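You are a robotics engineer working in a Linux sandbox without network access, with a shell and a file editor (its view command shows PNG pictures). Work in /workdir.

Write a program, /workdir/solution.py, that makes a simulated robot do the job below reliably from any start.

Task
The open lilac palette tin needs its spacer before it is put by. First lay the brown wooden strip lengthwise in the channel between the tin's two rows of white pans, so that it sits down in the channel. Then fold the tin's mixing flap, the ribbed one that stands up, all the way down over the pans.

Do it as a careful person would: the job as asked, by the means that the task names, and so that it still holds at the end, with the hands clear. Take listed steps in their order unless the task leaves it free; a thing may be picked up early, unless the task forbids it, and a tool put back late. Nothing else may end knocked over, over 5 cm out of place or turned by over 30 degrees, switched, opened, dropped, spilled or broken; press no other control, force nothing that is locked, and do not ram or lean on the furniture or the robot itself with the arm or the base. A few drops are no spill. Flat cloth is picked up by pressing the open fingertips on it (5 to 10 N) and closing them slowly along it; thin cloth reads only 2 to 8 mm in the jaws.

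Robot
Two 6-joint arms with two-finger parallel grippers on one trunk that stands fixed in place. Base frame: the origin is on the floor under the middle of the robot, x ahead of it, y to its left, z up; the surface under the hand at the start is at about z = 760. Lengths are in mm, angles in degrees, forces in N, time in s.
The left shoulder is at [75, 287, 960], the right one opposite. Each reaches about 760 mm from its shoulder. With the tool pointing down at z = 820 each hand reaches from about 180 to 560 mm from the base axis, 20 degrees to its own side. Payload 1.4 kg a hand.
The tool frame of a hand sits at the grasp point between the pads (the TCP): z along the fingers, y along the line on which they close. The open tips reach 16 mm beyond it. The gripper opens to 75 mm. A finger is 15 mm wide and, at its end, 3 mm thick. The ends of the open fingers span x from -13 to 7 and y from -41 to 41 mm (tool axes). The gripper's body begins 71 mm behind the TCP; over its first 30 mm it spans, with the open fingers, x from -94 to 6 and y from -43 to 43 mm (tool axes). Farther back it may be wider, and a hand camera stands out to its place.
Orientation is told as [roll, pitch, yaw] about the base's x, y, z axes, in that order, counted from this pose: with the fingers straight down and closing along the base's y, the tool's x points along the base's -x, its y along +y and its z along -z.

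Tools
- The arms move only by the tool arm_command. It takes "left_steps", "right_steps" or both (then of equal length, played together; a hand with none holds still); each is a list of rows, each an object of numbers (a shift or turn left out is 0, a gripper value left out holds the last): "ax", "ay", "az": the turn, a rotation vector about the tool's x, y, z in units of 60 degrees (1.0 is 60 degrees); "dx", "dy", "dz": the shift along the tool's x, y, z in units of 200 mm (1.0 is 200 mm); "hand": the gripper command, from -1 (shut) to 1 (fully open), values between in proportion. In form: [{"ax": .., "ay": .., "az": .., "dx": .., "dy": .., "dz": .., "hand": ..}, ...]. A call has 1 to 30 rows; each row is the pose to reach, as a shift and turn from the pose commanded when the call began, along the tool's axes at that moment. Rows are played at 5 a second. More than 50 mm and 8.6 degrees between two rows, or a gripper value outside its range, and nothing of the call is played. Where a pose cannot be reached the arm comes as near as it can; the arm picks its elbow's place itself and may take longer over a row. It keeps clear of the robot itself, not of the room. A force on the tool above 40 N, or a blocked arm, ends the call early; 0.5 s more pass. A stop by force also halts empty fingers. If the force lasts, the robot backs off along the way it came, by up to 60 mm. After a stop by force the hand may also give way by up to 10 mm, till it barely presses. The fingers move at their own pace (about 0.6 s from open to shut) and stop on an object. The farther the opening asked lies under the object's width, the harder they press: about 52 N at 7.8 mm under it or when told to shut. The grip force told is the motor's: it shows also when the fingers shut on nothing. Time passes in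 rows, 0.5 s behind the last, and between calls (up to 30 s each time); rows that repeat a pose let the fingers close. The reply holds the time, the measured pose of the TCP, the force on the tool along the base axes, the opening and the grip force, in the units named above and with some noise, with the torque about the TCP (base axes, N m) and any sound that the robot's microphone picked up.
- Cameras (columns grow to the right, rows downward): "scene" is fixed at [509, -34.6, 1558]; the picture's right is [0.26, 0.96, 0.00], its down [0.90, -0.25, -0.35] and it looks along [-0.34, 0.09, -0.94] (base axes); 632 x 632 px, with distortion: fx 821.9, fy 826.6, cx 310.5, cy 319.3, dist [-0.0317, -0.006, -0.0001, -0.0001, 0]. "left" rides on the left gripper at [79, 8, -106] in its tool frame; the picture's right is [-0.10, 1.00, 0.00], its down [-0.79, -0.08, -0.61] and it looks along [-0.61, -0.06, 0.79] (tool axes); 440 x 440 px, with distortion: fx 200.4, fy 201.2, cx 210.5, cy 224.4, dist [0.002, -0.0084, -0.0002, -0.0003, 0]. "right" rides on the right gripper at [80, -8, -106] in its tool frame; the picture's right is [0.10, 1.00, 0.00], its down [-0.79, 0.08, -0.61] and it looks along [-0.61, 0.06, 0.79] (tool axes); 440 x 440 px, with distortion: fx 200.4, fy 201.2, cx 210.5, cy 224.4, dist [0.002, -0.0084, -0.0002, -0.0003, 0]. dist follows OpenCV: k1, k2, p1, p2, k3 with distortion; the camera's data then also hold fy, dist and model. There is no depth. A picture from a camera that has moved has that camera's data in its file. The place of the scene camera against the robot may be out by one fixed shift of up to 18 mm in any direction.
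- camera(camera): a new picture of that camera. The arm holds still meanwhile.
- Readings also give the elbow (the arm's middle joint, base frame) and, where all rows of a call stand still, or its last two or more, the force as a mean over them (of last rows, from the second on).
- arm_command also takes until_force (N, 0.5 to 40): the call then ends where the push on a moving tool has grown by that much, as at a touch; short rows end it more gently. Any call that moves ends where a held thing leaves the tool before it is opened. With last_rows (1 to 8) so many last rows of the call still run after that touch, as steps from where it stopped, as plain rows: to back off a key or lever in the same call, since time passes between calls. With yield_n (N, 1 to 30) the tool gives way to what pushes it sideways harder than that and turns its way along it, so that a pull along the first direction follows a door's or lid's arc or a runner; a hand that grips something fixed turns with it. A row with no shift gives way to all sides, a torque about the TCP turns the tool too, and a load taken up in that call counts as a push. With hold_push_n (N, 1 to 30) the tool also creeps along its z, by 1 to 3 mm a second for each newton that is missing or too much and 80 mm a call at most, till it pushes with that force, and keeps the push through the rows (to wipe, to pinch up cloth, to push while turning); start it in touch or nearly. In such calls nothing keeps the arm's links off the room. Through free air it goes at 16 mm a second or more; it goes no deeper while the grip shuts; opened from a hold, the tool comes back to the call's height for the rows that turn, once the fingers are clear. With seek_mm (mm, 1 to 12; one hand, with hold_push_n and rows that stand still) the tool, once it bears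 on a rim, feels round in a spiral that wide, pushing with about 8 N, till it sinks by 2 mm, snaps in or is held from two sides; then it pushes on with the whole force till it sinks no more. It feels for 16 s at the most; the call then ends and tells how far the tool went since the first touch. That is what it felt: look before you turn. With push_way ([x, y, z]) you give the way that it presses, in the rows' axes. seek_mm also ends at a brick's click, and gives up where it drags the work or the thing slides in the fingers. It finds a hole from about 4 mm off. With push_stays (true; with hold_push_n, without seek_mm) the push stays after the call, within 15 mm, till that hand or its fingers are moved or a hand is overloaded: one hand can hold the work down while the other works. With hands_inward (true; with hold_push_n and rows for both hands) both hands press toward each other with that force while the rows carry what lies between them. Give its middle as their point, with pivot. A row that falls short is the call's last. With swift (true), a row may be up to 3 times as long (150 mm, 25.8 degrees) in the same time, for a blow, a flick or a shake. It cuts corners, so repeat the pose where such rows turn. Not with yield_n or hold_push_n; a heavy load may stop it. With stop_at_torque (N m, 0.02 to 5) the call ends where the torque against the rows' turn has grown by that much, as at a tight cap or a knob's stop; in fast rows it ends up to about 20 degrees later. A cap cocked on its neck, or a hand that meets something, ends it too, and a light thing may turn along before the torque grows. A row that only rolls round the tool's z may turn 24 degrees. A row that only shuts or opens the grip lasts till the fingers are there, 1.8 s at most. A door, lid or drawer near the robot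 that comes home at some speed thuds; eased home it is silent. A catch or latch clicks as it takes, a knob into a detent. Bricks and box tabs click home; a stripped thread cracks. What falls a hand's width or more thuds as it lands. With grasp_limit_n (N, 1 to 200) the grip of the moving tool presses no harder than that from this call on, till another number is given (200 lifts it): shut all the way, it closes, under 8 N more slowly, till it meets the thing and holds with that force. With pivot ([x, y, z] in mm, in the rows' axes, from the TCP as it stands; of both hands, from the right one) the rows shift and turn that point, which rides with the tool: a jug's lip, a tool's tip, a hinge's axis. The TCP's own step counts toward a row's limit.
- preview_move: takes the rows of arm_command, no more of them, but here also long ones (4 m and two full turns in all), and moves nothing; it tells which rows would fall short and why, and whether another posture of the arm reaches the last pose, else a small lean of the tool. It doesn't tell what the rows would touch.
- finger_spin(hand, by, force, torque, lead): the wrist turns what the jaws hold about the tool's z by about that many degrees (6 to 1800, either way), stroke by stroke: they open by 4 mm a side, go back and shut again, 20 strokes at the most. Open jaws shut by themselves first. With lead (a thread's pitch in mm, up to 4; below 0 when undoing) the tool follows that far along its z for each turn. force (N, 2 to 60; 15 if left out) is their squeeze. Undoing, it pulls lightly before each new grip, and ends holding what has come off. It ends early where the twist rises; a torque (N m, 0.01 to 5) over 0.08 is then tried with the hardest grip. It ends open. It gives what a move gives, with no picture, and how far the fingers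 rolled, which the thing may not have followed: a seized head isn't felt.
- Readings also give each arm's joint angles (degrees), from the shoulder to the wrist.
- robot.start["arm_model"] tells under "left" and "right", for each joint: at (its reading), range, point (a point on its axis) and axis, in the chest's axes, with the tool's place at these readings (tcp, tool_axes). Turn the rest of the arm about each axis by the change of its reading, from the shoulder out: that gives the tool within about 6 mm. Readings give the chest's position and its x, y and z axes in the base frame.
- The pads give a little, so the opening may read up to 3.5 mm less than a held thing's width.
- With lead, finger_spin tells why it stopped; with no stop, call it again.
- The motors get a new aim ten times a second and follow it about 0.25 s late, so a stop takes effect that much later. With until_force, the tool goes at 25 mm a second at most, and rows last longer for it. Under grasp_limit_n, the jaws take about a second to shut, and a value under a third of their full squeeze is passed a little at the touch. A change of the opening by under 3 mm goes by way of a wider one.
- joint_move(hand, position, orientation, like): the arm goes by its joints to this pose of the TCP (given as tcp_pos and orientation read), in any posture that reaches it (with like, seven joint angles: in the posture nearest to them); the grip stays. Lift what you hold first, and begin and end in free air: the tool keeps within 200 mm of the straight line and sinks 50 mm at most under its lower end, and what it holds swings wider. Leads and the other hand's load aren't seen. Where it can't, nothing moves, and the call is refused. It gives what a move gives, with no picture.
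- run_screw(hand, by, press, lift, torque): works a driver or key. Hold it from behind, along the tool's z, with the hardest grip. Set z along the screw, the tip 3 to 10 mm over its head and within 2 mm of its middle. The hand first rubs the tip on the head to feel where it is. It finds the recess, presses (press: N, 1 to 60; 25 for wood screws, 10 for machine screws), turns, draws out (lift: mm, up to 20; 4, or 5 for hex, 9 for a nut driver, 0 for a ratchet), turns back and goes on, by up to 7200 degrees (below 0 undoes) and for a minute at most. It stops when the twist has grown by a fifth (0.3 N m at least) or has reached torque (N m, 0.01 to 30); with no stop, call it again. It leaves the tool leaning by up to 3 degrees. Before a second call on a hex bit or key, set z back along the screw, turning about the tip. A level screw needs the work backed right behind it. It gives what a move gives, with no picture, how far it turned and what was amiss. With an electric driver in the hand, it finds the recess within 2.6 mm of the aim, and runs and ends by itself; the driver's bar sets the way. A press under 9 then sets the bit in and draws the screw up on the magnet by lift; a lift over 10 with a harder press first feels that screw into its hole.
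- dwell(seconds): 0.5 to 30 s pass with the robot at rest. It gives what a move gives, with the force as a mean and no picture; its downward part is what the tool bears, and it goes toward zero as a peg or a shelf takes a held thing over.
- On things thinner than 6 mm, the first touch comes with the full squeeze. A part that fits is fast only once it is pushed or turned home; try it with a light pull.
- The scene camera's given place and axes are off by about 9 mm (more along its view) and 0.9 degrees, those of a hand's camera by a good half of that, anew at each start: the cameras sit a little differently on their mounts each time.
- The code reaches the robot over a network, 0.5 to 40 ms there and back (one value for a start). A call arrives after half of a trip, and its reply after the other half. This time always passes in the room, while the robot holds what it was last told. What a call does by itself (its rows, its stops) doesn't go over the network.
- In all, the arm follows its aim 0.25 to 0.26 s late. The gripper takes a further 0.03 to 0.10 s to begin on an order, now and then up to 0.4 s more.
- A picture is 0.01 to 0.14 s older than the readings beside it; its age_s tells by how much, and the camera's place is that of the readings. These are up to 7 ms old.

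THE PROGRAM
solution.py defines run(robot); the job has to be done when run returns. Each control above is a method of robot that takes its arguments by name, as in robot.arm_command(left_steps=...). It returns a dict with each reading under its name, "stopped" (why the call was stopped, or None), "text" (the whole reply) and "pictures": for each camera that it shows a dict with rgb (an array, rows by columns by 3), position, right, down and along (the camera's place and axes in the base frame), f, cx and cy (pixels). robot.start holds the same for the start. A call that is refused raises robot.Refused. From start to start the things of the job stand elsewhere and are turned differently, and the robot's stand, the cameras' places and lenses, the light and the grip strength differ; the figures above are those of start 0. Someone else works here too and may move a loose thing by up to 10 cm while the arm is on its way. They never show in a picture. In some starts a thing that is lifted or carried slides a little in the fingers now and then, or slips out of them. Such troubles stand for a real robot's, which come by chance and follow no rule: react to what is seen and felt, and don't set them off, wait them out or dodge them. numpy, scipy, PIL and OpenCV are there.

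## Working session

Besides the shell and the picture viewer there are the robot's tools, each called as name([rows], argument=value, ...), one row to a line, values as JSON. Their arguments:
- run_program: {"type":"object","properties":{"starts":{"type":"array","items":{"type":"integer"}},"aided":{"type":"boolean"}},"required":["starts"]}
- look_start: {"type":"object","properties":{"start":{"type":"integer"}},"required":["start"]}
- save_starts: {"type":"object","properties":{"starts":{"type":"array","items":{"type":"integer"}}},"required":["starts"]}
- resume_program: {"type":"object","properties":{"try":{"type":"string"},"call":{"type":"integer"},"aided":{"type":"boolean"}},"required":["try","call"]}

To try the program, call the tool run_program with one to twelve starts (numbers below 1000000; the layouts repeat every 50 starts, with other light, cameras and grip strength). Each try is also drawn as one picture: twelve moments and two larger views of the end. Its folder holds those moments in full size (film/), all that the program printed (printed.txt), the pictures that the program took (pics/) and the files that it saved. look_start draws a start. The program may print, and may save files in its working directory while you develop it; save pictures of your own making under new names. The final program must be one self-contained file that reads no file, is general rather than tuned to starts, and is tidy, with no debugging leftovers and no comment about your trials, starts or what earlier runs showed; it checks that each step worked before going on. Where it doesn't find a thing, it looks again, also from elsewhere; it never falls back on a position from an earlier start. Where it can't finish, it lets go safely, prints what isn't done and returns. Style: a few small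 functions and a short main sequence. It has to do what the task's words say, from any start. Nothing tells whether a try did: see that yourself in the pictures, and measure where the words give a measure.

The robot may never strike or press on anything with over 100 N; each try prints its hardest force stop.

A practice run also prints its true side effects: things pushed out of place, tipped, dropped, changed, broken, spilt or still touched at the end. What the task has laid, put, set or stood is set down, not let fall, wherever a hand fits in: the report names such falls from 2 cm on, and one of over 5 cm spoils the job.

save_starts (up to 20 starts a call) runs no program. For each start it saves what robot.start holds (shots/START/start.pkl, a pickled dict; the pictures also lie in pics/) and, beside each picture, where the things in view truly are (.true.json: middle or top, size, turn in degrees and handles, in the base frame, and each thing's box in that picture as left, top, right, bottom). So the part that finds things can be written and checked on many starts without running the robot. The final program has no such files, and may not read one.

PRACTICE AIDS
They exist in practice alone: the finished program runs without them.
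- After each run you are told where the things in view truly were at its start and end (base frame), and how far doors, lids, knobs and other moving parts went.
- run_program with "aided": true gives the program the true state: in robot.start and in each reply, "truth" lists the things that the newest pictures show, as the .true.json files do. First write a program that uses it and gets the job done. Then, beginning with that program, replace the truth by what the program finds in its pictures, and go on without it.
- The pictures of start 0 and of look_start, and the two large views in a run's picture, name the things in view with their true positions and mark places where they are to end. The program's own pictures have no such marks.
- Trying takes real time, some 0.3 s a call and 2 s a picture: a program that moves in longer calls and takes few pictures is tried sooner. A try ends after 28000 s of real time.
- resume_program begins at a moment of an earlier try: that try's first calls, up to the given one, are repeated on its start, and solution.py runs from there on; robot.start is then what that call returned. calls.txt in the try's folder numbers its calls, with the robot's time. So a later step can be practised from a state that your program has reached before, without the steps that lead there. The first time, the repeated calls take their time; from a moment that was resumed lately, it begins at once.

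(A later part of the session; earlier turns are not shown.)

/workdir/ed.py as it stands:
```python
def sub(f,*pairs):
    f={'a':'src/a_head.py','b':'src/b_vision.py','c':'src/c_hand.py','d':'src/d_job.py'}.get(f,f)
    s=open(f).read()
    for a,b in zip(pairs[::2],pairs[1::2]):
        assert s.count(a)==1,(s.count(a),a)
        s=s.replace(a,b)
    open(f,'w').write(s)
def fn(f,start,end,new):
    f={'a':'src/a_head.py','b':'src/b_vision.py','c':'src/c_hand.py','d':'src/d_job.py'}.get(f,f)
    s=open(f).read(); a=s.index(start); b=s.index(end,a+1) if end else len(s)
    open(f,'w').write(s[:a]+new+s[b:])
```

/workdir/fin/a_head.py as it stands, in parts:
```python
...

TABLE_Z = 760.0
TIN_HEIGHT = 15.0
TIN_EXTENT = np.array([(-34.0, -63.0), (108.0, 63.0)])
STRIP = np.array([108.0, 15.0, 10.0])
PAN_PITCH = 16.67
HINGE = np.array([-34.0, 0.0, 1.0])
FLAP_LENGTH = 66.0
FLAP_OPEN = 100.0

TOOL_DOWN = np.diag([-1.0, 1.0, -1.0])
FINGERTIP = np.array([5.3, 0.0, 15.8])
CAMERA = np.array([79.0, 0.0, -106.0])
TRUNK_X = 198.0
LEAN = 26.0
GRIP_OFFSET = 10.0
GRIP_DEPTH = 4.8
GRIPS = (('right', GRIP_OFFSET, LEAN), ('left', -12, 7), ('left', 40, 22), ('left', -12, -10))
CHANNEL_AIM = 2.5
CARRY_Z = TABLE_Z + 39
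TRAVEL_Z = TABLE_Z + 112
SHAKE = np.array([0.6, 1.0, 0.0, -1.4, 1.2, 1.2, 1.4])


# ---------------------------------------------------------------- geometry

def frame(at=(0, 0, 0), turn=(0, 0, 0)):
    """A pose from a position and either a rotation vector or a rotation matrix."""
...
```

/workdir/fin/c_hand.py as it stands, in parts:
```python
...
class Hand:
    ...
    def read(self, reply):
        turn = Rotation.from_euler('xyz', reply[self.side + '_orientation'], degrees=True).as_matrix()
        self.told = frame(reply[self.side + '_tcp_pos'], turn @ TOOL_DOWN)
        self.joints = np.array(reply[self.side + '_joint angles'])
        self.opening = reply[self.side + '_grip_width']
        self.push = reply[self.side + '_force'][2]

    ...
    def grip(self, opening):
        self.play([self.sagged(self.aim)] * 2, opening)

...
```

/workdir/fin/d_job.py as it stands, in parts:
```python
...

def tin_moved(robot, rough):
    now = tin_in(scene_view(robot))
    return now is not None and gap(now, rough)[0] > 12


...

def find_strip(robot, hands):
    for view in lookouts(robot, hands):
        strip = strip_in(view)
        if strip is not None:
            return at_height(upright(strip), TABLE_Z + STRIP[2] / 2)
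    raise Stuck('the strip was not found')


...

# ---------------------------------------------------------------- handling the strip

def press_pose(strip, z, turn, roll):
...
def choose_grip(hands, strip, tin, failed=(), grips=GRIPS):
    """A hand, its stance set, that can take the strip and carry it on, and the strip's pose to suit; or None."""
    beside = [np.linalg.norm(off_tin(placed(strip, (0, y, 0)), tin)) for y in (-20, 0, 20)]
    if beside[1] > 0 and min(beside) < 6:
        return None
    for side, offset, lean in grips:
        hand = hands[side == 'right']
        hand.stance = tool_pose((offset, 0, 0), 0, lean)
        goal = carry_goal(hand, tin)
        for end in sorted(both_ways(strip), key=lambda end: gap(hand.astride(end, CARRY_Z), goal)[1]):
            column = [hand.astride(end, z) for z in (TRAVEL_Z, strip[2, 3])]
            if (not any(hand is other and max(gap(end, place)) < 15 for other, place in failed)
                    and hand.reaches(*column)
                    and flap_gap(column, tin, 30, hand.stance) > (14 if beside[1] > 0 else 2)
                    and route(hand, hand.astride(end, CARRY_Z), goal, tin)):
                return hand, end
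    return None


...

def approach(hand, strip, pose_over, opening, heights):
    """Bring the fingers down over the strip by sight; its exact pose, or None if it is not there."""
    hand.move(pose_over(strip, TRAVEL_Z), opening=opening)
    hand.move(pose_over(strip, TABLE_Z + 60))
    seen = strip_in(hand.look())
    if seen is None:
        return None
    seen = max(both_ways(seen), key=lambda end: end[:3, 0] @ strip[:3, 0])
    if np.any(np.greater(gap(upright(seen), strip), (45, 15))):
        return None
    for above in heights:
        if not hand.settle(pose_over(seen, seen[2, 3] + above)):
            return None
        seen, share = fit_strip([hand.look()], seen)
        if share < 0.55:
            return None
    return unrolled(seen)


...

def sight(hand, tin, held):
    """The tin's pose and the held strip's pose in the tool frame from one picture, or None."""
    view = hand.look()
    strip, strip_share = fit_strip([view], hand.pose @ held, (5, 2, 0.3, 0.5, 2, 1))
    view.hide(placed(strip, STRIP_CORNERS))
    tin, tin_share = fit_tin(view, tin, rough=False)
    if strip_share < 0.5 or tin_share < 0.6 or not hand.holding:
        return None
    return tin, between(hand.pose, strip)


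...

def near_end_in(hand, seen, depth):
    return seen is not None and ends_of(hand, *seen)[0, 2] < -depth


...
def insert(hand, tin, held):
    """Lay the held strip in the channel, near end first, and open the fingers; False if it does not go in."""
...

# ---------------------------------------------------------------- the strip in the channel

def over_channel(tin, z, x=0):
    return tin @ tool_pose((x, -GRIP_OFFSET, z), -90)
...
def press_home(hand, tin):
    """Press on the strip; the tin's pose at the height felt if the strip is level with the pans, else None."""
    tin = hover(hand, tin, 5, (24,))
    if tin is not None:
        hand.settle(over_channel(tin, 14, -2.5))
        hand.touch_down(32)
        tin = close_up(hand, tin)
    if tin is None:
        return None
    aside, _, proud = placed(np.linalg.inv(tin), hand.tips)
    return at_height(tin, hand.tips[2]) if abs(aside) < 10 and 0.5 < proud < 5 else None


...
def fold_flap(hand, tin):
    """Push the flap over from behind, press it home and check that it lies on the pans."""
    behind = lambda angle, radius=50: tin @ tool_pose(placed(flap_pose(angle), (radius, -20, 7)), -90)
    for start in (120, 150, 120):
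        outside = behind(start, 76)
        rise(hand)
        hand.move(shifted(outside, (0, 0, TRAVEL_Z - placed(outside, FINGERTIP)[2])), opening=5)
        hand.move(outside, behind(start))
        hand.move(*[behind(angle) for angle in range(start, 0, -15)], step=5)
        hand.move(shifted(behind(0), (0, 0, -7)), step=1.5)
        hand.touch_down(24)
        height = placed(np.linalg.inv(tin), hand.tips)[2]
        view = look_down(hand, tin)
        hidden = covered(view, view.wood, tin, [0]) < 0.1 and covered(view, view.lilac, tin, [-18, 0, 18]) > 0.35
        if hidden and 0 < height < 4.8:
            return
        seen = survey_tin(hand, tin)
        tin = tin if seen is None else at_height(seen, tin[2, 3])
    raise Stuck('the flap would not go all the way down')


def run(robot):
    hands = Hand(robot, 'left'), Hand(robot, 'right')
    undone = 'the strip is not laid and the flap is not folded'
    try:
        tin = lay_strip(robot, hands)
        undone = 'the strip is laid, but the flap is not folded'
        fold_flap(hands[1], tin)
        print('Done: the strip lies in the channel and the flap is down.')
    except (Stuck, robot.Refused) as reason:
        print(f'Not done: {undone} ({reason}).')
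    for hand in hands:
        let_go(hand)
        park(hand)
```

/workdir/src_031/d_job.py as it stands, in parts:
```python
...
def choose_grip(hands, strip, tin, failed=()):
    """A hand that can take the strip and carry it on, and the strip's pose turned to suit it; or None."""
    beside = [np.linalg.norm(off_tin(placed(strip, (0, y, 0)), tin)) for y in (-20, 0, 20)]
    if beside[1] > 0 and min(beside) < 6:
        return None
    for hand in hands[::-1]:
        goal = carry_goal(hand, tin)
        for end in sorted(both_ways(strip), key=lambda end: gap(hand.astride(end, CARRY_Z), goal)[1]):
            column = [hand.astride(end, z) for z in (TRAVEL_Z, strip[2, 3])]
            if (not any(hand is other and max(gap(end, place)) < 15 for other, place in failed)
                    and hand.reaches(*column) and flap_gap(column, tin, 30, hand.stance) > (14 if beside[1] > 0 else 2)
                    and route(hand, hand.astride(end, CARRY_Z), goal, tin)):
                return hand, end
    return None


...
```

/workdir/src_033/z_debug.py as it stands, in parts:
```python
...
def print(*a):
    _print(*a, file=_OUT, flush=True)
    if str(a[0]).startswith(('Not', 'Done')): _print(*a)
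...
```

```bash
cd /workdir && sed -i "/print('PICK/d" fin/d_job.py && cat > tmp/e.py <<'EOF'
import sys; sys.path.insert(0,'.')
from ed import *
c,d,a='fin/c_hand.py','fin/d_job.py','fin/a_head.py'
fn(a,'TABLE_Z =','# ---------------------------------------------------------------- geometry','''TABLE_Z = 760.0
TIN_HEIGHT = 15.0
TIN_EXTENT = np.array([(-34.0, -63.0), (108.0, 63.0)])  # with its open lid, in the tin frame
STRIP = np.array([108.0, 15.0, 10.0])
PAN_PITCH = 16.67
HINGE = np.array([-34.0, 0.0, 1.0])
FLAP_LENGTH = 66.0
FLAP_OPEN = 100.0
FLUSH = 5.0  # fingertips on a seated strip are at most this far above the pans' rims
FLAP_DOWN = 4.8  # and on the folded flap at most this far above the strip

TOOL_DOWN = np.diag([-1.0, 1.0, -1.0])
FINGERTIP = np.array([5.3, 0.0, 15.8])  # in the tool frame
CAMERA = np.array([79.0, 0.0, -106.0])  # in the tool frame
TRUNK_X = 198.0  # a low hand camera stays ahead of this
LEAN = 26.0
GRIP_OFFSET = 10.0  # from the strip's middle towards the camera
GRIP_DEPTH = 4.8  # below the strip's top
GRIPS = (('right', GRIP_OFFSET, LEAN), ('left', -12, 7), ('left', 40, 22), ('left', -12, -10))  # best first
CHANNEL_AIM = 2.5  # along the channel, so that the strip's near end clears the tin's wall
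CARRY_Z = TABLE_Z + 39
TRAVEL_Z = TABLE_Z + 112
SHAKE = np.array([0.6, 1.0, 0.0, -1.4, 1.2, 1.2, 1.4])  # degrees for each joint


''')
sub(d,"0.5 < proud < 5 else","0.5 < proud < FLUSH else","0 < height < 4.8:","0 < height < FLAP_DOWN:",
 "def tin_moved(robot, rough):\n","def tin_moved(robot, rough):\n    \"\"\"Whether the scene camera sees the tin away from where it was.\"\"\"\n",
 "def find_strip(robot, hands):\n","def find_strip(robot, hands):\n    \"\"\"The strip's rough pose on the table, from the first view that shows it.\"\"\"\n",
 "def near_end_in(hand, seen, depth):\n","def near_end_in(hand, seen, depth):\n    \"\"\"Whether the held strip's near end was seen this deep in the channel.\"\"\"\n",
 '"""A hand, its stance set, that can take the strip and carry it on, and the strip\'s pose to suit; or None."""',
 '"""A hand that can take the strip and carry it on, and the strip\'s pose turned to suit it; or None.\n\n    The hand is left with the stance of the chosen grip.\n    """',
 "# ---------------------------------------------------------------- handling the strip\n","# ---------------------------------------------------------------- choosing how to take the strip\n",
 "def approach(hand, strip,","# ---------------------------------------------------------------- moving the strip\n\ndef approach(hand, strip,",
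 "def sight(hand, tin, held):","# ---------------------------------------------------------------- laying the strip\n\ndef sight(hand, tin, held):",
 "the strip in the channel\n\ndef over","checking the strip\n\ndef over",
 "def run(robot):","# ---------------------------------------------------------------- the job\n\ndef run(robot):")
EOF
python3 tmp/e.py; cat fin/[a-d]_*.py > solution.py; tail -c 50 solution.py | xxd | tail -1; python3 - <<'EOF'
import ast,re,collections
s=open('/workdir/solution.py').read(); t=ast.parse(s)
used=collections.Counter([n.id for n in ast.walk(t) if isinstance(n,ast.Name) and isinstance(n.ctx,ast.Load)]+[n.attr for n in ast.walk(t) if isinstance(n,ast.Attribute)])
defs=[n.name for n in ast.walk(t) if isinstance(n,(ast.FunctionDef,ast.ClassDef))]+[x.id for n in t.body if isinstance(n,ast.Assign) for x in n.targets]+[(a.asname or a.name) for n in t.body if isinstance(n,(ast.Import,ast.ImportFrom)) for a in n.names]
print('unused',[d for d in defs if not used[d]])
for f in ast.walk(t):
    if isinstance(f,ast.FunctionDef):
        ld={n.id for n in ast.walk(f) if isinstance(n,ast.Name) and isinstance(n.ctx,ast.Load)}
        st={n.id for n in ast.walk(f) if isinstance(n,ast.Name) and isinstance(n.ctx,ast.Store)}|{a.arg for a in f.args.args}
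        if st-ld-{'_','self'}: print(f.name,st-ld-{'_','self'})
print(max(map(len,s.split('\n'))),len(s.split('\n')),re.findall(r'print\(.*|open\(|truth',s), re.findall(r'\n\n\n\n',s))
EOF
python3 -c "import sys; sys.path.insert(0,'/workdir'); import solution"; sed -n '1,45p' solution.py
```

```text
unused ['run', '__init__', '__init__']
117 1025 ["print('Done: the strip lies in the channel and the flap is down.')", "print(f'Not done: {undone} ({reason}).')"] []
"""Lay the wooden strip in the palette tin's channel, then fold the mixing flap down.

Lengths are in mm, angles in degrees, and a pose is a 4 x 4 matrix in the base frame.
Tin frame:   origin over the channel's middle, level with the pans' rims; x across the
             channel towards the open lid, y along the channel, z up.
Strip frame: origin in its middle; x along it, y across its broad face, z through it.
A hand's heading is the level direction from its fingertips towards its camera.
"""
import itertools

import cv2
import numpy as np
from scipy.ndimage import gaussian_filter1d, map_coordinates
from scipy.optimize import least_squares
from scipy.sparse.csgraph import dijkstra
from scipy.spatial.transform import Rotation

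TABLE_Z = 760.0
TIN_HEIGHT = 15.0
TIN_EXTENT = np.array([(-34.0, -63.0), (108.0, 63.0)])  # with its open lid, in the tin frame
STRIP = np.array([108.0, 15.0, 10.0])
PAN_PITCH = 16.67
HINGE = np.array([-34.0, 0.0, 1.0])
FLAP_LENGTH = 66.0
FLAP_OPEN = 100.0
FLUSH = 5.0  # fingertips on a seated strip are at most this far above the pans' rims
FLAP_DOWN = 4.8  # and on the folded flap at most this far above the strip

TOOL_DOWN = np.diag([-1.0, 1.0, -1.0])
FINGERTIP = np.array([5.3, 0.0, 15.8])  # in the tool frame
CAMERA = np.array([79.0, 0.0, -106.0])  # in the tool frame
TRUNK_X = 198.0  # a low hand camera stays ahead of this
LEAN = 26.0
GRIP_OFFSET = 10.0  # from the strip's middle towards the camera
GRIP_DEPTH = 4.8  # below the strip's top
GRIPS = (('right', GRIP_OFFSET, LEAN), ('left', -12, 7), ('left', 40, 22), ('left', -12, -10))  # best first
CHANNEL_AIM = 2.5  # along the channel, so that the strip's near end clears the tin's wall
CARRY_Z = TABLE_Z + 39
TRAVEL_Z = TABLE_Z + 112
SHAKE = np.array([0.6, 1.0, 0.0, -1.4, 1.2, 1.2, 1.4])  # degrees for each joint


# ---------------------------------------------------------------- geometry

def frame(at=(0, 0, 0), turn=(0, 0, 0)):bash: xxd: command not found
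```

run_program(starts=[103,112,127,138])

```text
start 103: the program ran to its end; ended at 210 s after 126 calls; force stops 0; side effects: none; picture: runs/034_start103/film.png
truly, at the start (base frame, mm): wooden strip middle [370.0, 84.0, 765.0], turned 149.0 degrees; pan rack channel top [459.0, -105.0, 765.0], turned -90.0 degrees; mixing flap middle [419.0, -105.0, 809.0], turned to 100.0 degrees (shut 0.0, open 184.0); half pan middle [440.0, -155.0, 770.0], turned -90.0 degrees; half pan middle [440.0, -138.0, 770.0], turned -90.0 degrees; half pan middle [440.0, -122.0, 770.0], turned -90.0 degrees; half pan middle [440.0, -105.0, 770.0], turned -90.0 degrees; half pan middle [477.0, -155.0, 770.0], turned -90.0 degrees; half pan middle [477.0, -138.0, 770.0], turned -90.0 degrees; half pan middle [440.0, -88.0, 770.0], turned -90.0 degrees; palette tin middle [459.0, -105.0, 769.0], turned -90.0 degrees; pan rack middle [459.0, -105.0, 768.0], turned -90.0 degrees; half pan middle [477.0, -122.0, 770.0], turned -90.0 degrees; steel ruler middle [460.0, 440.0, 761.0], turned -89.0 degrees; half pan middle [440.0, -72.0, 770.0], turned -90.0 degrees; half pan middle [477.0, -105.0, 770.0], turned -90.0 degrees
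truly, at the end (base frame, mm): wooden strip middle [458.0, -106.0, 770.0], turned 89.0 degrees; pan rack channel top [458.0, -106.0, 765.0], turned -91.0 degrees; mixing flap middle [460.0, -106.0, 777.0], turned to -0.0 degrees (shut 0.0, open 184.0); steel ruler middle [460.0, 440.0, 761.0], turned -89.0 degrees; pencil middle [505.0, 419.0, 763.0], turned -93.0 degrees; eraser middle [515.0, 570.0, 766.0], turned -65.0 degrees; watercolour paper sheet middle [595.0, 400.0, 760.0]; paint tube middle [602.0, -383.0, 769.0], turned -89.0 degrees; paint tube middle [600.0, -324.0, 769.0], turned -87.0 degrees; paint tube middle [604.0, -356.0, 769.0], turned -90.0 degrees; paint tube middle [607.0, -408.0, 769.0], turned -86.0 degrees; paint tube middle [602.0, -439.0, 769.0], turned -91.0 degrees; palette tin middle [459.0, -106.0, 769.0], turned -91.0 degrees; paint tube middle [603.0, -463.0, 769.0], turned -86.0 degrees; paint tube middle [612.0, -487.0, 769.0], turned -78.0 degrees; tube cap middle [640.0, -382.0, 774.0], turned -89.0 degrees
truly, parts that move: mixing flap turns from 0 (shut) to 184 (open) degrees: 100 at the start, -0 to 100.2 on the way, -0 at the end; pan rack spring tab turns from -5 (shut) to 12 (open) degrees: -1.3 at the start, -1.3 to -1.3 on the way, -1.3 at the end; palette lid turns from 0 (shut) to 180 (open) degrees: 180 at the start, 180 to 180 on the way, 180 at the end; pan rack spring tab turns from -5 (shut) to 12 (open) degrees: -1.3 at the start, -1.3 to -1.3 on the way, -1.3 at the end; pan rack spring tab turns from -5 (shut) to 12 (open) degrees: -1.3 at the start, -1.3 to 0.4 on the way, -1.3 at the end; pan rack spring tab turns from -5 (shut) to 12 (open) degrees: -1.3 at the start, -1.3 to -1.3 on the way, -1.3 at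 the end; pan rack spring tab turns from -5 (shut) to 12 (open) degrees: -1.3 at the start, -1.3 to -1.3 on the way, -1.3 at the end; pan rack spring tab turns from -5 (shut) to 12 (open) degrees: -1.3 at the start, -1.3 to -1.3 on the way, -1.3 at the end
Done: the strip lies in the channel and the flap is down.

start 112: the program ran to its end; ended at 173 s after 87 calls; force stops 0; side effects: none; picture: runs/034_start112/film.png
truly, at the start (base frame, mm): wooden strip middle [412.0, 163.0, 765.0], turned 38.0 degrees; pan rack channel top [509.0, -5.0, 765.0], turned -90.0 degrees; mixing flap middle [469.0, -5.0, 809.0], turned to 100.0 degrees (shut 0.0, open 184.0); pan rack spring tab middle [480.0, -55.0, 769.0], turned to -1.3 degrees (shut -5.0, open 12.0); pan rack spring tab middle [480.0, 45.0, 769.0], turned to -1.3 degrees (shut -5.0, open 12.0); pan rack spring tab middle [480.0, -38.0, 769.0], turned to -1.3 degrees (shut -5.0, open 12.0); half pan middle [490.0, -55.0, 770.0], turned -90.0 degrees; pan rack spring tab middle [480.0, 28.0, 769.0], turned to -1.3 degrees (shut -5.0, open 12.0); half pan middle [490.0, 45.0, 770.0], turned -90.0 degrees; pan rack spring tab middle [480.0, -22.0, 769.0], turned to -1.3 degrees (shut -5.0, open 12.0); half pan middle [490.0, -38.0, 770.0], turned -90.0 degrees; pan rack spring tab middle [480.0, 12.0, 769.0], turned to -1.3 degrees (shut -5.0, open 12.0); half pan middle [490.0, 28.0, 770.0], turned -90.0 degrees; half pan middle [490.0, -22.0, 770.0], turned -90.0 degrees; pan rack spring tab middle [480.0, -5.0, 769.0], turned to -1.3 degrees (shut -5.0, open 12.0); half pan middle [490.0, 12.0, 770.0], turned -90.0 degrees
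truly, at the end (base frame, mm): wooden strip middle [511.0, -5.0, 770.0], turned 90.0 degrees; pan rack channel top [511.0, -6.0, 765.0], turned -90.0 degrees; mixing flap middle [510.0, -5.0, 777.0], turned to -0.0 degrees (shut 0.0, open 184.0); steel ruler middle [510.0, 540.0, 761.0], turned -89.0 degrees; pencil middle [555.0, 519.0, 763.0], turned -93.0 degrees; paint tube middle [653.0, -363.0, 769.0], turned -86.0 degrees; paint tube middle [652.0, -339.0, 769.0], turned -91.0 degrees; paint tube middle [652.0, -283.0, 769.0], turned -89.0 degrees; paint tube middle [657.0, -308.0, 769.0], turned -86.0 degrees; paint tube middle [662.0, -387.0, 769.0], turned -78.0 degrees; paint tube middle [654.0, -256.0, 769.0], turned -90.0 degrees; watercolour paper sheet middle [645.0, 500.0, 760.0]; paint tube middle [650.0, -224.0, 769.0], turned -87.0 degrees; half pan middle [529.0, 45.0, 770.0], turned -90.0 degrees; eraser middle [565.0, 670.0, 766.0], turned -65.0 degrees; half pan middle [529.0, 28.0, 770.0], turned -90.0 degrees
truly, parts that move: mixing flap turns from 0 (shut) to 184 (open) degrees: 100 at the start, 0 to 100.2 on the way, -0 at the end; pan rack spring tab turns from -5 (shut) to 12 (open) degrees: -1.3 at the start, -1.3 to -1.3 on the way, -1.3 at the end; pan rack spring tab turns from -5 (shut) to 12 (open) degrees: -1.3 at the start, -1.3 to -1.3 on the way, -1.3 at the end; pan rack spring tab turns from -5 (shut) to 12 (open) degrees: -1.3 at the start, -1.3 to -1.3 on the way, -1.3 at the end; pan rack spring tab turns from -5 (shut) to 12 (open) degrees: -1.3 at the start, -1.3 to -1.3 on the way, -1.3 at the end; pan rack spring tab turns from -5 (shut) to 12 (open) degrees: -1.3 at the start, -1.3 to -1.3 on the way, -1.3 at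 the end; pan rack spring tab turns from -5 (shut) to 12 (open) degrees: -1.3 at the start, -1.3 to -1.3 on the way, -1.3 at the end; pan rack spring tab turns from -5 (shut) to 12 (open) degrees: -1.3 at the start, -1.3 to -1.3 on the way, -1.3 at the end
Done: the strip lies in the channel and the flap is down.

start 127: the program ran to its end; ended at 222 s after 131 calls; force stops 0; side effects: none; picture: runs/034_start127/film.png
truly, at the start (base frame, mm): wooden strip middle [377.0, 184.0, 765.0], turned -28.0 degrees; pan rack channel top [509.0, -5.0, 765.0], turned -90.0 degrees; mixing flap middle [469.0, -5.0, 809.0], turned to 100.0 degrees (shut 0.0, open 184.0); half pan middle [490.0, 45.0, 770.0], turned -90.0 degrees; half pan middle [490.0, 28.0, 770.0], turned -90.0 degrees; half pan middle [490.0, 12.0, 770.0], turned -90.0 degrees; half pan middle [527.0, 45.0, 770.0], turned -90.0 degrees; half pan middle [490.0, -5.0, 770.0], turned -90.0 degrees; half pan middle [527.0, 28.0, 770.0], turned -90.0 degrees; half pan middle [527.0, 12.0, 770.0], turned -90.0 degrees; half pan middle [490.0, -22.0, 770.0], turned -90.0 degrees; palette tin middle [509.0, -5.0, 769.0], turned -90.0 degrees; pan rack middle [509.0, -5.0, 768.0], turned -90.0 degrees; half pan middle [527.0, -5.0, 770.0], turned -90.0 degrees; half pan middle [490.0, -38.0, 770.0], turned -90.0 degrees; half pan middle [527.0, -22.0, 770.0], turned -90.0 degrees
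truly, at the end (base frame, mm): wooden strip middle [508.0, -4.0, 770.0], turned -90.0 degrees; pan rack channel top [508.0, -6.0, 765.0], turned -90.0 degrees; mixing flap middle [508.0, -5.0, 777.0], turned to -0.0 degrees (shut 0.0, open 184.0); steel ruler middle [510.0, 540.0, 761.0], turned -89.0 degrees; pencil middle [555.0, 519.0, 763.0], turned -93.0 degrees; paint tube middle [653.0, -363.0, 769.0], turned -86.0 degrees; paint tube middle [652.0, -339.0, 769.0], turned -91.0 degrees; paint tube middle [652.0, -283.0, 769.0], turned -89.0 degrees; paint tube middle [657.0, -308.0, 769.0], turned -86.0 degrees; paint tube middle [662.0, -387.0, 769.0], turned -78.0 degrees; paint tube middle [654.0, -256.0, 769.0], turned -90.0 degrees; watercolour paper sheet middle [645.0, 500.0, 760.0]; paint tube middle [650.0, -224.0, 769.0], turned -87.0 degrees; half pan middle [491.0, 44.0, 770.0], turned -90.0 degrees; eraser middle [565.0, 670.0, 766.0], turned -65.0 degrees; tube cap middle [688.0, -222.0, 774.0], turned -87.0 degrees
truly, parts that move: mixing flap turns from 0 (shut) to 184 (open) degrees: 100 at the start, -0 to 100.2 on the way, -0 at the end; pan rack spring tab turns from -5 (shut) to 12 (open) degrees: -1.3 at the start, -1.4 to -1.3 on the way, -1.4 at the end; palette lid turns from 0 (shut) to 180 (open) degrees: 180 at the start, 180 to 180 on the way, 180 at the end; pan rack spring tab turns from -5 (shut) to 12 (open) degrees: -1.3 at the start, -1.3 to -1.3 on the way, -1.3 at the end; pan rack spring tab turns from -5 (shut) to 12 (open) degrees: -1.3 at the start, -1.3 to -1.3 on the way, -1.3 at the end; pan rack spring tab turns from -5 (shut) to 12 (open) degrees: -1.3 at the start, -1.3 to -1.3 on the way, -1.3 at the end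; pan rack spring tab turns from -5 (shut) to 12 (open) degrees: -1.3 at the start, -1.3 to -1.3 on the way, -1.3 at the end; pan rack spring tab turns from -5 (shut) to 12 (open) degrees: -1.3 at the start, -1.3 to -1.3 on the way, -1.3 at the end
Done: the strip lies in the channel and the flap is down.

start 138: the program ran to its end; ended at 189 s after 115 calls; force stops 0; side effects: none; picture: runs/034_start138/film.png
truly, at the start (base frame, mm): wooden strip middle [410.0, 156.0, 766.0], turned -60.0 degrees; pan rack channel top [459.0, -5.0, 765.0], turned -90.0 degrees; mixing flap middle [419.0, -5.0, 809.0], turned to 100.0 degrees (shut 0.0, open 184.0); pan rack spring tab middle [430.0, 45.0, 769.0], turned to -1.3 degrees (shut -5.0, open 12.0); half pan middle [440.0, 45.0, 770.0], turned -90.0 degrees; pan rack spring tab middle [430.0, 28.0, 769.0], turned to -1.3 degrees (shut -5.0, open 12.0); half pan middle [440.0, 28.0, 770.0], turned -90.0 degrees; half pan middle [477.0, 45.0, 770.0], turned -90.0 degrees; pan rack spring tab middle [430.0, 12.0, 769.0], turned to -1.3 degrees (shut -5.0, open 12.0); half pan middle [440.0, 12.0, 770.0], turned -90.0 degrees; half pan middle [440.0, -55.0, 770.0], turned -90.0 degrees; half pan middle [477.0, 28.0, 770.0], turned -90.0 degrees; pan rack spring tab middle [430.0, -5.0, 769.0], turned to -1.3 degrees (shut -5.0, open 12.0); pan rack spring tab middle [487.0, 28.0, 769.0], turned to -1.3 degrees (shut -5.0, open 12.0); pan rack spring tab middle [430.0, -22.0, 769.0], turned to -1.3 degrees (shut -5.0, open 12.0); half pan middle [440.0, -5.0, 770.0], turned -90.0 degrees
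truly, at the end (base frame, mm): wooden strip middle [462.0, -4.0, 770.0], turned -90.0 degrees; pan rack channel top [462.0, -6.0, 765.0], turned -90.0 degrees; mixing flap middle [462.0, -5.0, 777.0], turned to -0.0 degrees (shut 0.0, open 184.0); steel ruler middle [460.0, 540.0, 761.0], turned -89.0 degrees; pencil middle [505.0, 519.0, 763.0], turned -93.0 degrees; paint tube middle [612.0, -387.0, 769.0], turned -78.0 degrees; paint tube middle [607.0, -308.0, 769.0], turned -86.0 degrees; paint tube middle [602.0, -283.0, 769.0], turned -89.0 degrees; paint tube middle [604.0, -256.0, 769.0], turned -90.0 degrees; watercolour paper sheet middle [595.0, 500.0, 760.0]; paint tube middle [600.0, -224.0, 769.0], turned -87.0 degrees; half pan middle [480.0, 45.0, 770.0], turned -90.0 degrees; eraser middle [515.0, 670.0, 766.0], turned -65.0 degrees; half pan middle [480.0, 28.0, 770.0], turned -90.0 degrees; half pan middle [480.0, 11.0, 770.0], turned -90.0 degrees; pan rack middle [462.0, -6.0, 768.0], turned -90.0 degrees
truly, parts that move: mixing flap turns from 0 (shut) to 184 (open) degrees: 100 at the start, -0 to 100.2 on the way, -0 at the end; pan rack spring tab turns from -5 (shut) to 12 (open) degrees: -1.3 at the start, -1.3 to -1.3 on the way, -1.3 at the end; pan rack spring tab turns from -5 (shut) to 12 (open) degrees: -1.3 at the start, -1.3 to -1.3 on the way, -1.3 at the end; pan rack spring tab turns from -5 (shut) to 12 (open) degrees: -1.3 at the start, -1.3 to -1.3 on the way, -1.3 at the end; pan rack spring tab turns from -5 (shut) to 12 (open) degrees: -1.3 at the start, -1.3 to -1.3 on the way, -1.3 at the end; pan rack spring tab turns from -5 (shut) to 12 (open) degrees: -1.3 at the start, -1.3 to -1.3 on the way, -1.3 at the end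; pan rack spring tab turns from -5 (shut) to 12 (open) degrees: -1.3 at the start, -1.3 to -1.3 on the way, -1.3 at the end; pan rack spring tab turns from -5 (shut) to 12 (open) degrees: -1.3 at the start, -1.3 to -1.3 on the way, -1.3 at the end
Done: the strip lies in the channel and the flap is down.
```

```bash
cd /workdir && wc -l solution.py && cat fin/[a-d]_*.py | cmp - solution.py && echo same && python -c "import ast;ast.parse(open('solution.py').read())" && ls runs | tail -12
```

```text
1024 solution.py
same
032_start86
032_start88
033_start23
033_start30
033_start32
033_start35
033_start88
033_start9
034_start103
034_start112
034_start127
034_start138
```

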